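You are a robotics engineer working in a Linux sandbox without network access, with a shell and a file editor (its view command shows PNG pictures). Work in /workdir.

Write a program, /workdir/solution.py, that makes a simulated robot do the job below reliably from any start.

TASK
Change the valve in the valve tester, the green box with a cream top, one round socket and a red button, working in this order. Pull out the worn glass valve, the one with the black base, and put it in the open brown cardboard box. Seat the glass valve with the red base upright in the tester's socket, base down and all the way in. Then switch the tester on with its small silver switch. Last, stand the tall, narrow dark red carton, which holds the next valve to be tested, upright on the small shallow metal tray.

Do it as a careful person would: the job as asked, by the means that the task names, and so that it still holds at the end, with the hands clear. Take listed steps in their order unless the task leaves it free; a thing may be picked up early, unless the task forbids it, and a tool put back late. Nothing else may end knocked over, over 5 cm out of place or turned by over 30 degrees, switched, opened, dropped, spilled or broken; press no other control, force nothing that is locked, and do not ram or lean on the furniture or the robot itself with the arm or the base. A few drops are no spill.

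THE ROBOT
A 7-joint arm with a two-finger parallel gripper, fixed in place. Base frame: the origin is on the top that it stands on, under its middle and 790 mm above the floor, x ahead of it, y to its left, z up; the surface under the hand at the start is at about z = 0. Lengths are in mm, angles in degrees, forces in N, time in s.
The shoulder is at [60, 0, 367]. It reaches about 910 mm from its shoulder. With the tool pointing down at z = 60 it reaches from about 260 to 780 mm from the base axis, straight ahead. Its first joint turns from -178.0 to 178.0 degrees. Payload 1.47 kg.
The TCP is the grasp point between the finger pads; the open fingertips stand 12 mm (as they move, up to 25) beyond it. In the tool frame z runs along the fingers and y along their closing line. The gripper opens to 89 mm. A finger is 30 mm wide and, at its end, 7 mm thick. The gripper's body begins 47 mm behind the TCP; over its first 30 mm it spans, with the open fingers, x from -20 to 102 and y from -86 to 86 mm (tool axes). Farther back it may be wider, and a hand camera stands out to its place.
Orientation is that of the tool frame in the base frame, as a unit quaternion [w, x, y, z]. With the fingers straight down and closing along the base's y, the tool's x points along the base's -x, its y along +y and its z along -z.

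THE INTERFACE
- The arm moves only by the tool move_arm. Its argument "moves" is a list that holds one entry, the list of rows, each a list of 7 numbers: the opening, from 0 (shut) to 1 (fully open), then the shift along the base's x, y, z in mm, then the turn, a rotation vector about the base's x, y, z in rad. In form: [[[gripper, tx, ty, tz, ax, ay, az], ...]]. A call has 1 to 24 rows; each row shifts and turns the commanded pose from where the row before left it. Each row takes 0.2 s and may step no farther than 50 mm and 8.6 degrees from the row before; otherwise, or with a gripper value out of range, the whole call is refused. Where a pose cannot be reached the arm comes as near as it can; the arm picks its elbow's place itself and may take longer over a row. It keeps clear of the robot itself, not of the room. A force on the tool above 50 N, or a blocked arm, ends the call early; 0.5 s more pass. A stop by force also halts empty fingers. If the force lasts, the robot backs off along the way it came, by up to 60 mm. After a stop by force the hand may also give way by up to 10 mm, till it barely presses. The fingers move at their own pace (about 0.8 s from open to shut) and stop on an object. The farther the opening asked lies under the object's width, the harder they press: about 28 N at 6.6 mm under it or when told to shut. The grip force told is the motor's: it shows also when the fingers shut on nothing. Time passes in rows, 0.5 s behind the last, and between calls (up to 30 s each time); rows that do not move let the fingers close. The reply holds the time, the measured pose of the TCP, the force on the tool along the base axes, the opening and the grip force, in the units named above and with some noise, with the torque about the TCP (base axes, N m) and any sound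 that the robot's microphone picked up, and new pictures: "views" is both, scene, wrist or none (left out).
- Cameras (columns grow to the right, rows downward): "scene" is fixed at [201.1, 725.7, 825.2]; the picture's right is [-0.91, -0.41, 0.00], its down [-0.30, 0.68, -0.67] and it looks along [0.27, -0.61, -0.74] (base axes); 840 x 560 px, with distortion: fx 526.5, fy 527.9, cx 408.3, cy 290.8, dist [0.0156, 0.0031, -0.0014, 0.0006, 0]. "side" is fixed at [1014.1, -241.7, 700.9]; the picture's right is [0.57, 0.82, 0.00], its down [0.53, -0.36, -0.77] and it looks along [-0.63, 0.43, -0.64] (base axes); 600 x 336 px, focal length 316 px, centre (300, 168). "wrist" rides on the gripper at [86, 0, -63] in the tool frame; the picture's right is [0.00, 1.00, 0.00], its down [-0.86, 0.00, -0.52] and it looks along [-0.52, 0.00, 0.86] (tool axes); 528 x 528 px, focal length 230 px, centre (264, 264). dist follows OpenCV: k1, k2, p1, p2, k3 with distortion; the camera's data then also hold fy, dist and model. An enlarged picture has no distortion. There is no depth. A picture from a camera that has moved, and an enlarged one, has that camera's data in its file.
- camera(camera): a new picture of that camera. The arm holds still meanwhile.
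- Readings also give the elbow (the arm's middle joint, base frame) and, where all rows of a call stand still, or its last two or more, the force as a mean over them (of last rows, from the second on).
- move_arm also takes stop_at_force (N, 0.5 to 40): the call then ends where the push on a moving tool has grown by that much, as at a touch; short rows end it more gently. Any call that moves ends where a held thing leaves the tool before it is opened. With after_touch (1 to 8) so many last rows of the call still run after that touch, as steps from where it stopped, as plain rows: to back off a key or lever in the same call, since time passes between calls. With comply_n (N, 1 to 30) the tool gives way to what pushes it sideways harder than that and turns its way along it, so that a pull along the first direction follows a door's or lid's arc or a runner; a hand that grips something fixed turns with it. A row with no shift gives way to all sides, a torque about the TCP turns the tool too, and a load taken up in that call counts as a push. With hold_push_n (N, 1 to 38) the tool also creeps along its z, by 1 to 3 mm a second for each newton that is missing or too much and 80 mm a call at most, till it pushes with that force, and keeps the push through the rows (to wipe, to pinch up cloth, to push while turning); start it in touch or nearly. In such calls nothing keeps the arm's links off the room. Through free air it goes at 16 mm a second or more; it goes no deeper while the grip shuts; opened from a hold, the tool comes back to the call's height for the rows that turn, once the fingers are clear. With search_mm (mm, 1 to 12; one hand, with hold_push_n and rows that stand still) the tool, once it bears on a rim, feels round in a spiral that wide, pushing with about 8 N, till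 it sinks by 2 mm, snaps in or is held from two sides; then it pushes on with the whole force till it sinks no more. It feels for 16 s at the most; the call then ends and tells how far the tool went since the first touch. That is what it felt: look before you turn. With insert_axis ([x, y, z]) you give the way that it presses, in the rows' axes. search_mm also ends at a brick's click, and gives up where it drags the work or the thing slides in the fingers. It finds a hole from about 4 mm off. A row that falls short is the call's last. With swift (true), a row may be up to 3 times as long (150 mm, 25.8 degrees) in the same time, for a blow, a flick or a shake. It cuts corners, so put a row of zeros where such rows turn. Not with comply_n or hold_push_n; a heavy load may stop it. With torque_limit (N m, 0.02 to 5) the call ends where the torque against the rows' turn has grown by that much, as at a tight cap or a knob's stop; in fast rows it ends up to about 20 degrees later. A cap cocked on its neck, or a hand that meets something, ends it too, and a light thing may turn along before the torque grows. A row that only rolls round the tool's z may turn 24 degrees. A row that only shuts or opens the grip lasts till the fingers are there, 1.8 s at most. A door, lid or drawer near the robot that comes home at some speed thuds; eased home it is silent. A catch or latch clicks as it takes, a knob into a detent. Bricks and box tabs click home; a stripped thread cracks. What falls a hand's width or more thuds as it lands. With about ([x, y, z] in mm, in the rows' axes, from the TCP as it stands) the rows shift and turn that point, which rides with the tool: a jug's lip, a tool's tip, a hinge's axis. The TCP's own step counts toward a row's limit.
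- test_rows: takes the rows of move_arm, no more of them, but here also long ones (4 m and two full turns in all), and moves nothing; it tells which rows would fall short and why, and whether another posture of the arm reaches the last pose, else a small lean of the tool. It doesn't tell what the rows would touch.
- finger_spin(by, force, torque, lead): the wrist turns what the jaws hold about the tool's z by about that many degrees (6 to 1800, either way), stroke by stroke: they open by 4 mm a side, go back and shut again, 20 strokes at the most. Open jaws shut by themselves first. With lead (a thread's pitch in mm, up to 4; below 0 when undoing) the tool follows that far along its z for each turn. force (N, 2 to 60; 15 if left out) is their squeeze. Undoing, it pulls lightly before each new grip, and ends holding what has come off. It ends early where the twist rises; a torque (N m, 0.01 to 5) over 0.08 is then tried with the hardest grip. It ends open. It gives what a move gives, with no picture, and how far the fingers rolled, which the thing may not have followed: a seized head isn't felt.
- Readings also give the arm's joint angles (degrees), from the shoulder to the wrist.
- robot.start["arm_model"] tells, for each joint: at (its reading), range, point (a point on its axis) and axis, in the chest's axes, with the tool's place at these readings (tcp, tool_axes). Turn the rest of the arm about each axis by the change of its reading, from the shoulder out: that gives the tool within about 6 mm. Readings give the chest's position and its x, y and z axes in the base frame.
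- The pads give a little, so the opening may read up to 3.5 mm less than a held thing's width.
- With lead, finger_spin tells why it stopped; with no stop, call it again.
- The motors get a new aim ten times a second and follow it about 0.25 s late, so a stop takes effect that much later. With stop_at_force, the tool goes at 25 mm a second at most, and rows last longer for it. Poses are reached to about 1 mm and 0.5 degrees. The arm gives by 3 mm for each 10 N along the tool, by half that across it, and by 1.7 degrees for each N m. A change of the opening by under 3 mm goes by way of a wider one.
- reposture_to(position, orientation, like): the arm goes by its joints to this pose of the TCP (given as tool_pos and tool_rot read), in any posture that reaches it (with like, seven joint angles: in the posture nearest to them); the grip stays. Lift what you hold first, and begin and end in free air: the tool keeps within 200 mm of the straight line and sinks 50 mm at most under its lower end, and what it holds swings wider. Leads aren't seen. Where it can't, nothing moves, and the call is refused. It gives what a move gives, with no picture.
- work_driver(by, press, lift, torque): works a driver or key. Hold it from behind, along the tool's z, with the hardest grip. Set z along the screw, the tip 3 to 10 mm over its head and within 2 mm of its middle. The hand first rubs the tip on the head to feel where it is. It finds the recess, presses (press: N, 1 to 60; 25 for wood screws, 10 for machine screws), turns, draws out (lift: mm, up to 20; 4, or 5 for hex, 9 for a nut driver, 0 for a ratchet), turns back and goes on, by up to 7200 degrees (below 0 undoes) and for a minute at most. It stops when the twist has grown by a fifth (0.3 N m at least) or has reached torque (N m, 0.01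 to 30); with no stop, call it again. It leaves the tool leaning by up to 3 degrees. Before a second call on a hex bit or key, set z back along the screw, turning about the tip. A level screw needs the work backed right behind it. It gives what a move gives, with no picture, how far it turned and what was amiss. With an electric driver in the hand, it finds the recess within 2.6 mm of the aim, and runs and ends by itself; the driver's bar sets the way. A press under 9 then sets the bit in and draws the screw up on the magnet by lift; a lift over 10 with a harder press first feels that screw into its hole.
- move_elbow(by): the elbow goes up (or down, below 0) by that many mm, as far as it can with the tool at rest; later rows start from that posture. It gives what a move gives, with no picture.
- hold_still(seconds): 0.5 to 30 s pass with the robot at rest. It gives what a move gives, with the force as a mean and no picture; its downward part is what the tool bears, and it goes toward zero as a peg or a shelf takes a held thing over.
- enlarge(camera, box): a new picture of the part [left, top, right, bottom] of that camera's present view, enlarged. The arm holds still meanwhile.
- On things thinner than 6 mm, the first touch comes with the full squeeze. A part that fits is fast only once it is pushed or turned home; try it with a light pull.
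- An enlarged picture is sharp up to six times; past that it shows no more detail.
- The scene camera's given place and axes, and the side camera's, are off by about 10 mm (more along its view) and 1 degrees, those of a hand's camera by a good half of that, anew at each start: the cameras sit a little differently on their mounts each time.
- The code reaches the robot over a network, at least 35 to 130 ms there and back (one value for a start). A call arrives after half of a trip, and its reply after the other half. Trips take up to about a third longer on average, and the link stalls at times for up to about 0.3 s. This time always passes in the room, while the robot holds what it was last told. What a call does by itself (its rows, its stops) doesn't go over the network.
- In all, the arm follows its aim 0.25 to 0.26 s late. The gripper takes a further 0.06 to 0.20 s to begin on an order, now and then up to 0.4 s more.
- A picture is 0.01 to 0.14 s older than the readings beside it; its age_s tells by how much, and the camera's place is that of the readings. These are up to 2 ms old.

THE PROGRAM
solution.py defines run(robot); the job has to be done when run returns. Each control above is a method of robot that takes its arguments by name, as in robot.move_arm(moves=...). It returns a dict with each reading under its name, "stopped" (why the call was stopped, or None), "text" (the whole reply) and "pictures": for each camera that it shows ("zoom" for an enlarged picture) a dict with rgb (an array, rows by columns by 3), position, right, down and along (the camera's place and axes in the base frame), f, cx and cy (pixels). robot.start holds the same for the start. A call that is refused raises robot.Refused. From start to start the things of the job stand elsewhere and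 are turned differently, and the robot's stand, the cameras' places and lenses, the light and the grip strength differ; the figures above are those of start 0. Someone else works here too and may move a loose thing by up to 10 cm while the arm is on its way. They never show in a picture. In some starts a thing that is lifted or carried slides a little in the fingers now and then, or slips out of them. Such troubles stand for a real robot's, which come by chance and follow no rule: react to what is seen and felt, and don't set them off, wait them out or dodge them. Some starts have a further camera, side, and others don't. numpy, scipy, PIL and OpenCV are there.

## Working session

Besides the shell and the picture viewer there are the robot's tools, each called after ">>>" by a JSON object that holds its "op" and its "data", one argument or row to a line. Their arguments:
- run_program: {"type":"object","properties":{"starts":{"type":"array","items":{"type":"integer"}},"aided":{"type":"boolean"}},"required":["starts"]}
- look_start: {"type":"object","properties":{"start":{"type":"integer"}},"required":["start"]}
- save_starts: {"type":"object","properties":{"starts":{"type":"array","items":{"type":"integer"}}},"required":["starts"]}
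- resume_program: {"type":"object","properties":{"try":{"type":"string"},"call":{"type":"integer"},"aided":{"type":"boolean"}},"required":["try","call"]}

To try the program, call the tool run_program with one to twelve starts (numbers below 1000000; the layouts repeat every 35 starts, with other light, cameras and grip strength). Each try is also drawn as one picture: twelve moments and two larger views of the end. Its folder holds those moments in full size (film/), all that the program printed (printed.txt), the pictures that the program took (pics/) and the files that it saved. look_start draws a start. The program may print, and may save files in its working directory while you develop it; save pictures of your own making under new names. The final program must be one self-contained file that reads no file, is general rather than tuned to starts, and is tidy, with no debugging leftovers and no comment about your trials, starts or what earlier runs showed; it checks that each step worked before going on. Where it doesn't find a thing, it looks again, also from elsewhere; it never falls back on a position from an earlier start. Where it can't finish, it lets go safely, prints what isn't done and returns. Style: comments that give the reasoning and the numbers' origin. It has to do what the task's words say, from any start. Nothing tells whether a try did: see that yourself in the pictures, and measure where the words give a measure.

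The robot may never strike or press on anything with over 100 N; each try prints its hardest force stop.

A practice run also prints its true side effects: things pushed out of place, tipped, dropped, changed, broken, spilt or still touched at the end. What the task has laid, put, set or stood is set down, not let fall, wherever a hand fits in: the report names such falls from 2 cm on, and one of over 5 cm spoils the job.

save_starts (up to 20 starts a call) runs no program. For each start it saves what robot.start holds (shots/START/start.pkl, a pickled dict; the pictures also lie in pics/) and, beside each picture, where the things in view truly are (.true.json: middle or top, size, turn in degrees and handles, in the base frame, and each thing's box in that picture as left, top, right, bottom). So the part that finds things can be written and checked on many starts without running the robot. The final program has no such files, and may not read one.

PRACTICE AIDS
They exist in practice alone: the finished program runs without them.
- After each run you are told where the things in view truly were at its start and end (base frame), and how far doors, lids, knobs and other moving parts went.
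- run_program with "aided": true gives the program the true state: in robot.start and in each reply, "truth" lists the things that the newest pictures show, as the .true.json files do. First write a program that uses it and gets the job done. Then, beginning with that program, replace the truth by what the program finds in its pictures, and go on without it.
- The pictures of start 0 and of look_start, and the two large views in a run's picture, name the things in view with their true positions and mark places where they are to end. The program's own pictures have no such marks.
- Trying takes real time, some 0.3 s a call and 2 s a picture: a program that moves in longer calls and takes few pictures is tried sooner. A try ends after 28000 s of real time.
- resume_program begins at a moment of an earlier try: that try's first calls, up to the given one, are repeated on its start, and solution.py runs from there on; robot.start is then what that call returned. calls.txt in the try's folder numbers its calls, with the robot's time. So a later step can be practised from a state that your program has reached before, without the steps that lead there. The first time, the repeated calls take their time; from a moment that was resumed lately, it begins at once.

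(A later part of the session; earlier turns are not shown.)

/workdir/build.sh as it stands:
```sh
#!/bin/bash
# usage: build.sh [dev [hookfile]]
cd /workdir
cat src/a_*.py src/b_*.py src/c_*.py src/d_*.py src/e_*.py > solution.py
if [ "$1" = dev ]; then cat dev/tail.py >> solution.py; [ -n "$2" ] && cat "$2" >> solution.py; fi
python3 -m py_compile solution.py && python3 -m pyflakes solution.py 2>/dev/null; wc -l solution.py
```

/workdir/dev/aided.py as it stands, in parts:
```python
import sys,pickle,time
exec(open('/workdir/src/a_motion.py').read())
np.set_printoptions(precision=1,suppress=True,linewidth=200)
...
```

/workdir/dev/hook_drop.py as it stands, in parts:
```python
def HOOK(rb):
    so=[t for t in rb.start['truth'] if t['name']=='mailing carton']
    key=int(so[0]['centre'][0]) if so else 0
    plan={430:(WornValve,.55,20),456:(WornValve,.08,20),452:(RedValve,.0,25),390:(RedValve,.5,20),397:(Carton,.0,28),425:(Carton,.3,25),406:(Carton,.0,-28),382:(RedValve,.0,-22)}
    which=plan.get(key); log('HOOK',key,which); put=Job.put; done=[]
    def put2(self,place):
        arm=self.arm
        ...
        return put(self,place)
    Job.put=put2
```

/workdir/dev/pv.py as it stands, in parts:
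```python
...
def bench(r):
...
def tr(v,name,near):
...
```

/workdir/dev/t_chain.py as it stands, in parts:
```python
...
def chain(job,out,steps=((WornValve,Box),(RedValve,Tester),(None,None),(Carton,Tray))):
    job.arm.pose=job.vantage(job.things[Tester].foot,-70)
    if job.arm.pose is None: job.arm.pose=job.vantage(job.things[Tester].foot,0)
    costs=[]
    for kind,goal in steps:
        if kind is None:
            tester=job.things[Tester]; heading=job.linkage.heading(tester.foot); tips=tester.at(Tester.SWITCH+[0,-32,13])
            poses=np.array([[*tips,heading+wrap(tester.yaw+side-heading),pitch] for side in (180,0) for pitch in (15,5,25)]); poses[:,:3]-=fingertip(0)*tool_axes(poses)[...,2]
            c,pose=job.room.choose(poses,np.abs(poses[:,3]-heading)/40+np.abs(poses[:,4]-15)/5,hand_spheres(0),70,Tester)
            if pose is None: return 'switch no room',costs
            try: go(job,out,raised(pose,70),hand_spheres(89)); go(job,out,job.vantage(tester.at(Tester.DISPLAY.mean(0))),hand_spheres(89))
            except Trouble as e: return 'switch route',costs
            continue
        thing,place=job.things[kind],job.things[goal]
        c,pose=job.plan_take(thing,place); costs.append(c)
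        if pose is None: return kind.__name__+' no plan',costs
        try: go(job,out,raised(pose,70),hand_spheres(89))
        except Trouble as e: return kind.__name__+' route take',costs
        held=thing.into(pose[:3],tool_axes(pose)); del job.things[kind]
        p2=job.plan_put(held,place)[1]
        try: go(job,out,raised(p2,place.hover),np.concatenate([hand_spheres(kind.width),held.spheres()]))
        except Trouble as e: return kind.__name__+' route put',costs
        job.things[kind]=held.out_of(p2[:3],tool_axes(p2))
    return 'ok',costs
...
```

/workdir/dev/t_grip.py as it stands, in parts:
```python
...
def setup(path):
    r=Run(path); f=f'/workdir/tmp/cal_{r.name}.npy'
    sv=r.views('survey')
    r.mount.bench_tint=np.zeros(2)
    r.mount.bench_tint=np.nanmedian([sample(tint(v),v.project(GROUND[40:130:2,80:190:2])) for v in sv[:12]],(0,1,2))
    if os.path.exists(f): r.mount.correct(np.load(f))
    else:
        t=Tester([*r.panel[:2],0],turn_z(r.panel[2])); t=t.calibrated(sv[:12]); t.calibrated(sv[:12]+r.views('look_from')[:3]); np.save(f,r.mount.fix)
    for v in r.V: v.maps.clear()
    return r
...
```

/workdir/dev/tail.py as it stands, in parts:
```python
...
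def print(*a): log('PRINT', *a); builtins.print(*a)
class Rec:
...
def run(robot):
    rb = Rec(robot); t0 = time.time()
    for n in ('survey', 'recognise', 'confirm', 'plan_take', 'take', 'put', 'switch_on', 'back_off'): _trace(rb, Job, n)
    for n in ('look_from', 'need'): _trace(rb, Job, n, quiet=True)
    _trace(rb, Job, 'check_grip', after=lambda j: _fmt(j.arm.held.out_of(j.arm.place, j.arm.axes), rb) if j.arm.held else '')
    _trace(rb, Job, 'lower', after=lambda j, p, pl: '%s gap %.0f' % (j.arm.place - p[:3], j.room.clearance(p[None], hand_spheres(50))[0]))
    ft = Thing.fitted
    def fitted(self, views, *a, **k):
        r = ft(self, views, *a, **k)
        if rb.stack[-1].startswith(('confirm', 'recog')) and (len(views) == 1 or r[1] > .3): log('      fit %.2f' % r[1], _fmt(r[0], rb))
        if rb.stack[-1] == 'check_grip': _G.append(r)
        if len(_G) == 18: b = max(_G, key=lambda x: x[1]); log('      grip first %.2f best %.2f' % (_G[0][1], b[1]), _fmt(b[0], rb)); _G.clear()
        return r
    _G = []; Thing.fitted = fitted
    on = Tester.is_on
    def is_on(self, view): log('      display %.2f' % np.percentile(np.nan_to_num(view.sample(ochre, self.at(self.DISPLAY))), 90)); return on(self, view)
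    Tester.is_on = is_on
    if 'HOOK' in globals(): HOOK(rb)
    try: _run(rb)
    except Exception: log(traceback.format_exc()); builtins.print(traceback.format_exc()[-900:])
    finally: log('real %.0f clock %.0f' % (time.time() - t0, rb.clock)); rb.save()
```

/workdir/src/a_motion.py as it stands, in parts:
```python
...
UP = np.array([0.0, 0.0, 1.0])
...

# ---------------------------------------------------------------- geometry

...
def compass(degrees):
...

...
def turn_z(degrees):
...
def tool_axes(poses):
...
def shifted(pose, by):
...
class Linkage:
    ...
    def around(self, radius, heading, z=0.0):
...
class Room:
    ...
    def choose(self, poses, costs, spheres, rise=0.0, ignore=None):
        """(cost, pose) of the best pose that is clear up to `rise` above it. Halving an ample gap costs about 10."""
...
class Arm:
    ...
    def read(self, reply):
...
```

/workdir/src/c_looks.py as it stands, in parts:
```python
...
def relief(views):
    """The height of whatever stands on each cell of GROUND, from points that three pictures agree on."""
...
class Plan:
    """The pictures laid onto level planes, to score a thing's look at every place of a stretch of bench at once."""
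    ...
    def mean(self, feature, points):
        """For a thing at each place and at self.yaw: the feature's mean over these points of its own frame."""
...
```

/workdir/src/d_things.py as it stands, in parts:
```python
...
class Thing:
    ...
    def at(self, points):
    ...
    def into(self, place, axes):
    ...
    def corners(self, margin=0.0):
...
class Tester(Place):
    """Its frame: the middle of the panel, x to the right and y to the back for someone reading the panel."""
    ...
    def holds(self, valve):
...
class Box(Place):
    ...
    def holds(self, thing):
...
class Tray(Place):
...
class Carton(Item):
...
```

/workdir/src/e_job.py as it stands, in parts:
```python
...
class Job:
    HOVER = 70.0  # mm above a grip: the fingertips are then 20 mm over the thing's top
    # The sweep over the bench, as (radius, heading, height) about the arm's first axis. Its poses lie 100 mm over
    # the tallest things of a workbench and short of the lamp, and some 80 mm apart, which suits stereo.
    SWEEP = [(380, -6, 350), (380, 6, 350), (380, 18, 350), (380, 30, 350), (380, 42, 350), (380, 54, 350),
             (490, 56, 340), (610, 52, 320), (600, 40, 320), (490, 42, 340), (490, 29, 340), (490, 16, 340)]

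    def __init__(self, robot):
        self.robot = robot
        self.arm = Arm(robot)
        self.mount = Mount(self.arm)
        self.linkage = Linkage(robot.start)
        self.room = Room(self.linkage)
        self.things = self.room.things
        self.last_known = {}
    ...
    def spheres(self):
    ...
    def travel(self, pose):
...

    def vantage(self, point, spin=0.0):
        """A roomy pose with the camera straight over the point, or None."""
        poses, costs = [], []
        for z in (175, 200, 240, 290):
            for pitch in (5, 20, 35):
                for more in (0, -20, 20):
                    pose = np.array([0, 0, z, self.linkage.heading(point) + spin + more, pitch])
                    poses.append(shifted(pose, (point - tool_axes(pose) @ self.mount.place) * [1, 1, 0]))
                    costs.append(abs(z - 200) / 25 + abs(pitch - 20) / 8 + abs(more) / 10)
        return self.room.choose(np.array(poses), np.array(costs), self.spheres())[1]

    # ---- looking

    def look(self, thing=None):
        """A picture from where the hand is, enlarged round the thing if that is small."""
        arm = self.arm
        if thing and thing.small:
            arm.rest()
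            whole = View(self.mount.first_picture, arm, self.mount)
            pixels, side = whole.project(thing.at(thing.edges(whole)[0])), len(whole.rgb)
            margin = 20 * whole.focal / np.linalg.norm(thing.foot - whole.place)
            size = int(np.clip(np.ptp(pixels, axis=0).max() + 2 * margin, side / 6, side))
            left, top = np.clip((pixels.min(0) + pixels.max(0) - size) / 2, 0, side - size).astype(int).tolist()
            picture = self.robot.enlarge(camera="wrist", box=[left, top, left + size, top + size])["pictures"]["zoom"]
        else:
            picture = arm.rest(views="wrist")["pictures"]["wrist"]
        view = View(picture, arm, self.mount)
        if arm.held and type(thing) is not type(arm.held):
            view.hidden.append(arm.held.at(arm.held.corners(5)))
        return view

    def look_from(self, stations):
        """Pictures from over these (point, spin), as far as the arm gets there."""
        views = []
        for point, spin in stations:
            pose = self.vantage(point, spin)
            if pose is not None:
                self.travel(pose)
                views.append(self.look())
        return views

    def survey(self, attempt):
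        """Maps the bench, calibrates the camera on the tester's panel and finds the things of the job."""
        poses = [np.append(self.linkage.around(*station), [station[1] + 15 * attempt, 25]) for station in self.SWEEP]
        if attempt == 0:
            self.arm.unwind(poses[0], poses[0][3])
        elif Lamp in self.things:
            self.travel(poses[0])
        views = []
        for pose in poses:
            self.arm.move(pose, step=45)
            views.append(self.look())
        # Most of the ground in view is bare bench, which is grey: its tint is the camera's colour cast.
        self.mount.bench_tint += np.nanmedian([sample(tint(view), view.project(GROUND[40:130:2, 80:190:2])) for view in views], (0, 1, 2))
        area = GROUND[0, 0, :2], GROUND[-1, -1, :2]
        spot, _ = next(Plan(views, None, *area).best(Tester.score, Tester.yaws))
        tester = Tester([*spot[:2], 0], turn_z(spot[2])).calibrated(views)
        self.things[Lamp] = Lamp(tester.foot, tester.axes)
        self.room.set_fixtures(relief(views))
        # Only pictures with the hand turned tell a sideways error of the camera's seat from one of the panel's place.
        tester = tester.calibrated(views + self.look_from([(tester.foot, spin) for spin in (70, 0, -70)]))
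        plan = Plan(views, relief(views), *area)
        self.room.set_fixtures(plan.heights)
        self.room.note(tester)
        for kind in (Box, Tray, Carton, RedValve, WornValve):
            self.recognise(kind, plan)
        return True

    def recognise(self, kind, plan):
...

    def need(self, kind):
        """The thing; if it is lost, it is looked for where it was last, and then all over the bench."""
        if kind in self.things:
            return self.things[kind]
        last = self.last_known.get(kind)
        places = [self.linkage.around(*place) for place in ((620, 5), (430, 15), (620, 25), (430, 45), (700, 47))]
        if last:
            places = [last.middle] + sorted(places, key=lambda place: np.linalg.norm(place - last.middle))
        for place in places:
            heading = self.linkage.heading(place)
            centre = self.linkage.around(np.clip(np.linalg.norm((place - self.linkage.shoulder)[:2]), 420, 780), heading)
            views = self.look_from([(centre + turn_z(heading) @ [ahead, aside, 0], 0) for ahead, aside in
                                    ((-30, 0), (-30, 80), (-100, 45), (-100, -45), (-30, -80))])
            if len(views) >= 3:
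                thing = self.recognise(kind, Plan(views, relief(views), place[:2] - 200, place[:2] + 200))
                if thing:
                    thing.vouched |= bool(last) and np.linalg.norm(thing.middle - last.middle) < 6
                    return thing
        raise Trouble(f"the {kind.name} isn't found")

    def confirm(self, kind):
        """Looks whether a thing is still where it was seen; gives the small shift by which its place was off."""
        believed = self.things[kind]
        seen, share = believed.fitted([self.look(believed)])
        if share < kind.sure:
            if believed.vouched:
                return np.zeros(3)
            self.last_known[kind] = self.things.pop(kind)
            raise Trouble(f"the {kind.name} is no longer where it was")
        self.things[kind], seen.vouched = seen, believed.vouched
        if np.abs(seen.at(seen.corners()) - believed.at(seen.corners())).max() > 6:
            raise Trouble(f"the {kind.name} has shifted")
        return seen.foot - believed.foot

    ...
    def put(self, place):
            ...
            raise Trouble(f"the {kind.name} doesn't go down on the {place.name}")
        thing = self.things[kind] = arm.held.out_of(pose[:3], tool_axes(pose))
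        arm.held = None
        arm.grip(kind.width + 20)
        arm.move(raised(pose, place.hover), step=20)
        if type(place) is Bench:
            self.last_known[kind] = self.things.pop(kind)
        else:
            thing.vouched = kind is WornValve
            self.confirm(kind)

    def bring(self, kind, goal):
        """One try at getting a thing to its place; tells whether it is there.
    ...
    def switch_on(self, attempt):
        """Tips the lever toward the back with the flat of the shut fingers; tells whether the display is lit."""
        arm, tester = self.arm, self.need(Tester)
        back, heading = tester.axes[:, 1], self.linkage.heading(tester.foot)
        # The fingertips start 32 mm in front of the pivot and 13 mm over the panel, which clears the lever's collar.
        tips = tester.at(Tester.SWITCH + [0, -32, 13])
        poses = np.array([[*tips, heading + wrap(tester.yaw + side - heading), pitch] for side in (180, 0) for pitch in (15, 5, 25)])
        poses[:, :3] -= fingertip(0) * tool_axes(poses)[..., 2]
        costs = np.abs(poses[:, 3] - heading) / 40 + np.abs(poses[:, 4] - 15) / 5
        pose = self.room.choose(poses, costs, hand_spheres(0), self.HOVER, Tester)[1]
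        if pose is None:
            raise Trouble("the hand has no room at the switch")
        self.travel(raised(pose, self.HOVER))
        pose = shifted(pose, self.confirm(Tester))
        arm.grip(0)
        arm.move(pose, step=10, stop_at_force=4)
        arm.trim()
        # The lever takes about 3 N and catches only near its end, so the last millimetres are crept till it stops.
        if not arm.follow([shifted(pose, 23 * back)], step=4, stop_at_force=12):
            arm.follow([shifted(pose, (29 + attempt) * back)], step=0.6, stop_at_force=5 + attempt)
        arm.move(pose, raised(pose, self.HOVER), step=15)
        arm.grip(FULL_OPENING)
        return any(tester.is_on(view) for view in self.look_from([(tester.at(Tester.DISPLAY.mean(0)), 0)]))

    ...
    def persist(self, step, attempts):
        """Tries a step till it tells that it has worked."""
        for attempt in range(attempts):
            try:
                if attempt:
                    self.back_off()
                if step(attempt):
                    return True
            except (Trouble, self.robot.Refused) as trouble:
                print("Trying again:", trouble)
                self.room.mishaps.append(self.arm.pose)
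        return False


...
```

View /workdir/tmp/m1.png

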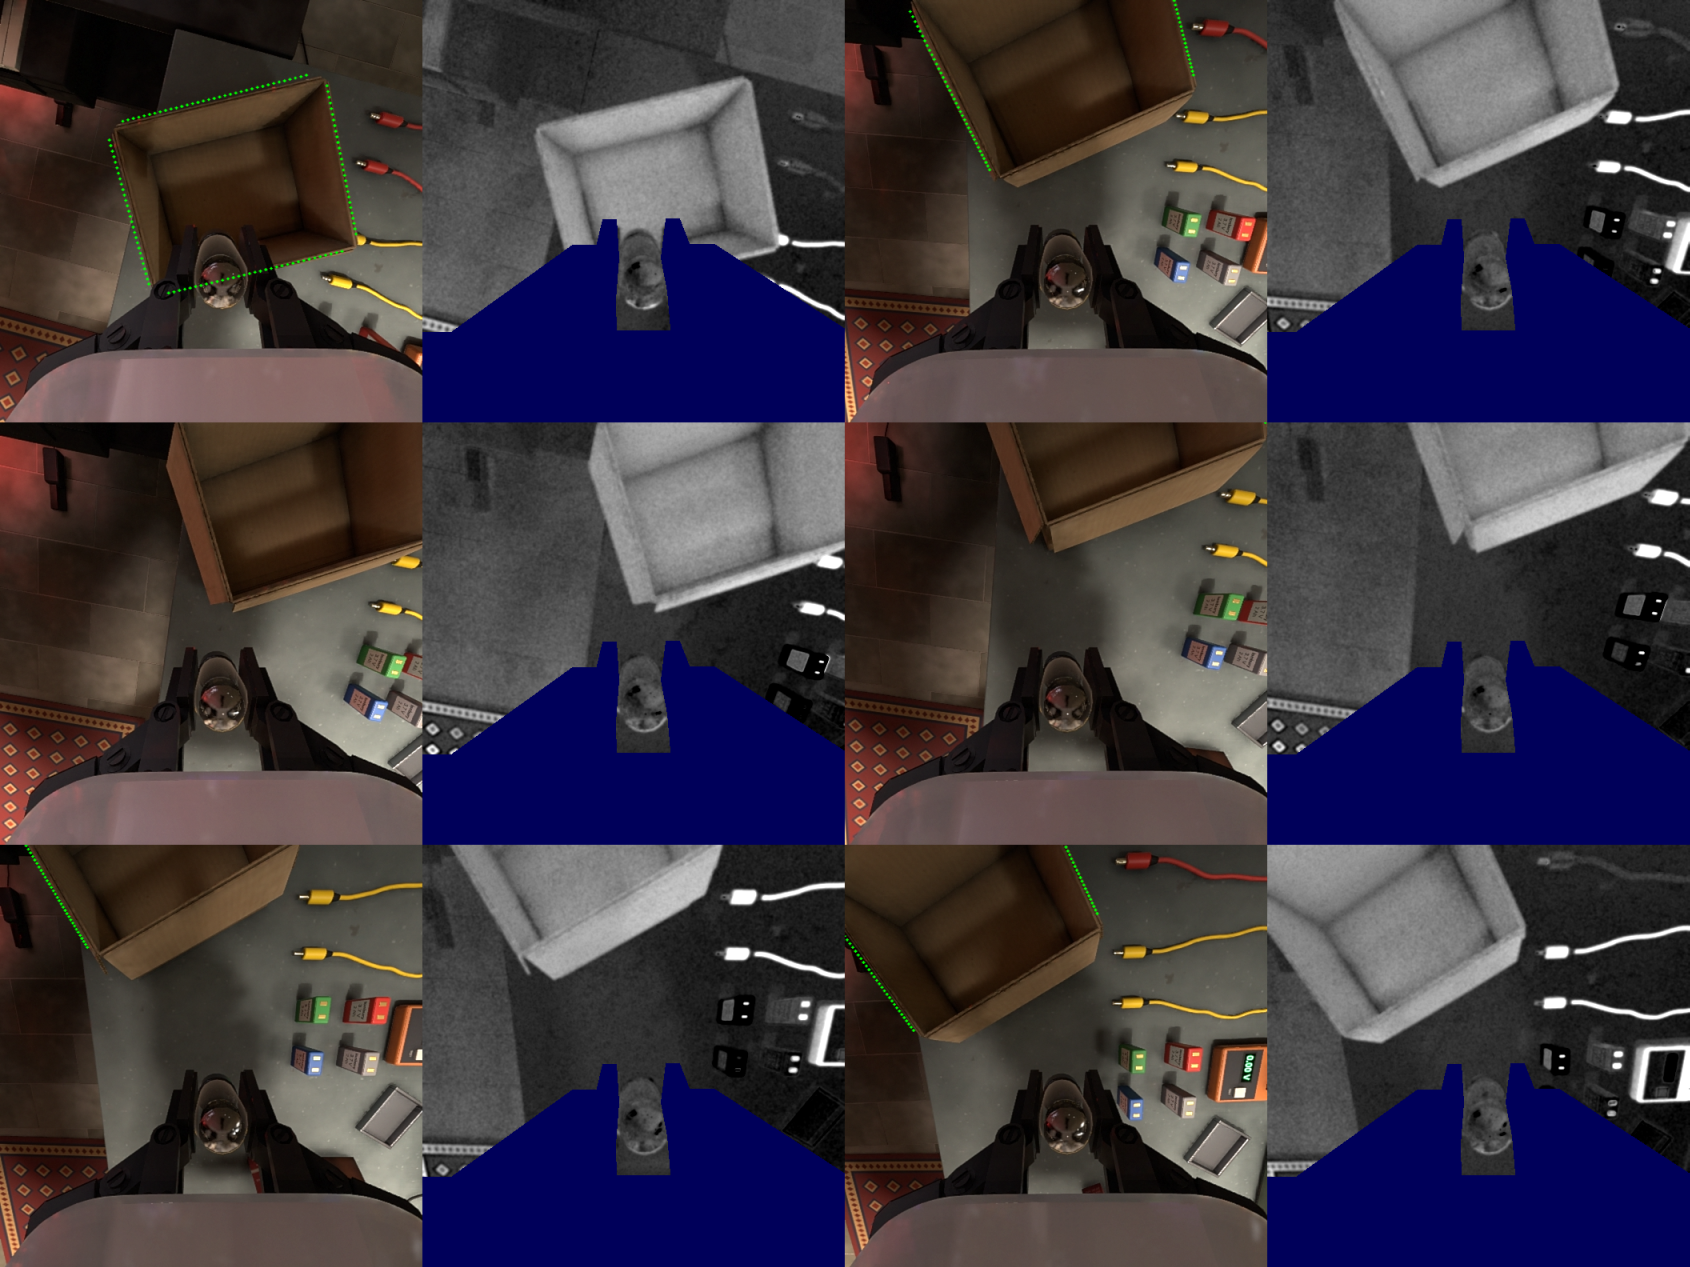

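```bash
cd /workdir; python3 - <<'EOF'
p='src/e_job.py'; s=open(p).read()
old=s[s.index("    def vantage("):s.index("    # ---- looking")]
new='''    def vantage(self, target, offset, spin):
        """A roomy pose from which the camera, standing at this offset from over the target, has it in view; or None."""
        over = target + offset
        heading = self.linkage.heading(over) + spin
        # At a pitch of 20, what is straight under the camera shows just clear of the fingers; it is some 280 mm up.
        aimed = min(55, 20 + np.degrees(np.arctan2(-offset @ compass(heading), 280)))
        poses, costs = [], []
        for z in (175, 200, 240, 290):
            for lean in (-15, 0, 15):
                for more in (0, -20, 20):
                    pose = np.array([0, 0, z, heading + more, aimed + lean])
                    poses.append(shifted(pose, (over - tool_axes(pose) @ self.mount.place) * [1, 1, 0]))
                    costs.append(abs(z - 200) / 25 + abs(lean) / 8 + abs(more) / 10)
        return self.room.choose(np.array(poses), np.array(costs), self.spheres())[1]

'''
s=s.replace(old,new)
old=s[s.index("    def look_from("):s.index("    def survey(")]
new='''    def look_at(self, target, offsets=(0 * UP,), spins=(0,)):
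        """Pictures of the target from these offsets and with these turns of the hand, as far as the arm gets there."""
        views = []
        for offset in offsets:
            for spin in spins:
                pose = self.vantage(target, offset, spin)
                if pose is not None:
                    self.travel(pose)
                    views.append(self.look())
        return views

'''
s=s.replace(old,new)
s=s.replace("self.look_from([(tester.foot, spin) for spin in (70, 0, -70)])","self.look_at(tester.foot, spins=(70, 0, -70))")
s=s.replace("self.look_from([(tester.at(Tester.DISPLAY.mean(0)), 0)])","self.look_at(tester.at(Tester.DISPLAY.mean(0)))")
old=s[s.index("    def need("):s.index("    def confirm(")]
new='''    def need(self, kind):
        """The thing; if it is lost, it is looked for where it was last and then all over the bench, twice over."""
        if kind in self.things:
            return self.things[kind]
        last = self.last_known.get(kind)
        places = [self.linkage.around(*place) for place in self.SEARCH]
        if last:
            places = [last.middle] + sorted(places, key=lambda place: np.linalg.norm(place - last.middle))
        for spin in (0, 25):
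            for place in places:
                # Five pictures some 80 mm apart, from the nearest stretch that the camera can stand over.
                radius, frame = np.linalg.norm((place - self.linkage.shoulder)[:2]), turn_z(self.linkage.heading(place))
                offsets = np.array([(-30, 0, 0), (-30, 80, 0), (-100, 45, 0), (-100, -45, 0), (-30, -80, 0)], float)
                offsets[:, 0] += np.clip(radius, 420, 800) - radius + spin
                views = self.look_at(place, offsets @ frame.T, [spin])
                if len(views) < 3:
                    continue
                thing = self.recognise(kind, Plan(views, relief(views), place[:2] - 200, place[:2] + 200))
                if thing:
                    thing.vouched |= bool(last) and np.linalg.norm(thing.middle - last.middle) < 6
                    return thing
        raise Missing(f"the {kind.name} isn't found")

'''
s=s.replace(old,new)
old='''             (490, 56, 340), (610, 52, 320), (600, 40, 320), (490, 42, 340), (490, 29, 340), (490, 16, 340)]
'''
new=old+'''    # Places (radius, heading) whose surroundings, 200 mm each way, together cover the bench within reach.
    SEARCH = [(620, 5), (430, 15), (620, 25), (430, 45), (740, 47)]
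'''
s=s.replace(old,new)
old='''        else:
            thing.vouched = kind is WornValve
            self.confirm(kind)
'''
new='''        else:
            thing.vouched = type(place) is Box  # there it need not stay standing
            self.confirm(kind)
            self.confirm(type(place))
'''
assert old in s; s=s.replace(old,new)
old='''            except (Trouble, self.robot.Refused) as trouble:
'''
new='''            except Missing as missing:
                print("Giving up:", missing)
                break
            except (Trouble, self.robot.Refused) as trouble:
'''
assert old in s; s=s.replace(old,new)
open(p,'w').write(s)
p='src/a_motion.py'; s=open(p).read()
old='''# ---------------------------------------------------------------- geometry'''
new='''class Missing(Exception):
    """A thing isn't found anywhere on the bench."""


'''+old
s=s.replace(old,new,1)
open(p,'w').write(s)
EOF
sed -i "s/'look_from', 'need'/'look_at', 'need'/" dev/tail.py; sed -i "s/r.views('look_from')/r.views('look_from','look_at')/" dev/t_grip.py; sed -i "s/job.vantage(job.things\[Tester\].foot,-70)/job.vantage(job.things[Tester].foot,0*UP,-70)/; s/job.vantage(job.things\[Tester\].foot,0)/job.vantage(job.things[Tester].foot,0*UP,0)/; s/job.vantage(tester.at(Tester.DISPLAY.mean(0)))/job.vantage(tester.at(Tester.DISPLAY.mean(0)),0*UP,0)/" dev/t_chain.py
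cd dev; cat > t_tray3.py <<'EOF'
from st import *
# the tray's outline with the carton standing on it
for p in sys.argv[1:]:
    r=setup(p); v=[v for v in r.V if v.tag=='confirm_Carton'][-1]; u=tr(v,'parts tray',v.place); c=tr(v,'boxed power valve',v.place)
    t=Tray([*u['centre'][:2],0],turn_z(u['yaw'])); a=t.fitted([v]); v.maps.clear()
    ca=Carton([*c['centre'][:2],2],turn_z(c['yaw'])).into(v.tool_place,v.tool_axes); v.hidden.append(ca.at(ca.corners(5))); b=t.fitted([v])
    print(r.name,'%.2f'%a[1],a[0].foot-t.foot,'%.2f'%b[1],b[0].foot-t.foot)
EOF
timeout 500 python3 t_tray3.py ../runs/014_start{71,76,77,79,82,87,89} ../runs/011_start{1,11,13,9} ../runs/012_start{35,39,51,53,54,85}
```

```text
014_start71 0.68 [-0.2 -0.5  0. ] 0.94 [-0.2 -0.6  0. ]
014_start76 0.51 [-1.  -0.8  0. ] 0.69 [-1.3 -0.5  0. ]
014_start77 0.50 [-0.6  0.2  0. ] 0.87 [-0.5  0.1  0. ]
014_start79 0.59 [0.4 0.3 0. ] 0.77 [-0.   0.3  0. ]
014_start82 0.56 [-0.6 -0.   0. ] 0.83 [-0.5 -0.3  0. ]
014_start87 0.64 [-0.1 -0.   0. ] 0.85 [-0.3  0.1  0. ]
014_start89 0.61 [-0.3  0.1  0. ] 0.80 [-0.8  0.2  0. ]
011_start1 0.67 [0.4 0.2 0. ] 0.77 [0.4 0.2 0. ]
011_start11 0.61 [-0.1  0.   0. ] 0.94 [-0.1 -0.   0. ]
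011_start13 0.64 [-0.3 -0.6  0. ] 0.95 [-0.5 -0.5  0. ]
011_start9 0.68 [0.3 0.  0. ] 0.94 [ 0.2 -0.1  0. ]
012_start35 0.61 [ 0.  -0.6  0. ] 0.82 [-0.1 -0.6  0. ]
012_start39 0.61 [0.5 0.4 0. ] 0.80 [0.5 0.3 0. ]
012_start51 0.58 [-0.5  0.1  0. ] 0.91 [-0.6  0.2  0. ]
012_start53 0.67 [ 0.2 -0.8  0. ] 0.89 [ 0.1 -0.9  0. ]
012_start54 0.64 [0.2 0.1 0. ] 0.87 [0.  0.2 0. ]
012_start85 0.61 [-0.3 -0.9  0. ] 0.89 [-0.3 -0.9  0. ]
```

```bash
cd /workdir; python3 - <<'EOF'
p='src/e_job.py'; s=open(p).read()
old='''        if arm.held and type(thing) is not type(arm.held):
            view.hidden.append(arm.held.at(arm.held.corners(5)))
        return view
'''
new='''        # What the hand holds, or what stands on the place looked at, hides a part of the picture.
        screens = [arm.held] if arm.held and type(thing) is not type(arm.held) else []
        if isinstance(thing, Place):
            screens += [item.into(arm.place, arm.axes) for item in self.things.values()
                        if isinstance(item, Item) and thing.holds(item)]
        view.hidden += [screen.at(screen.corners(5)) for screen in screens]
        return view
'''
assert old in s; s=s.replace(old,new)
open(p,'w').write(s)
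EOF
./build.sh dev dev/hook_drop.py
```

```text
1631 solution.py
```

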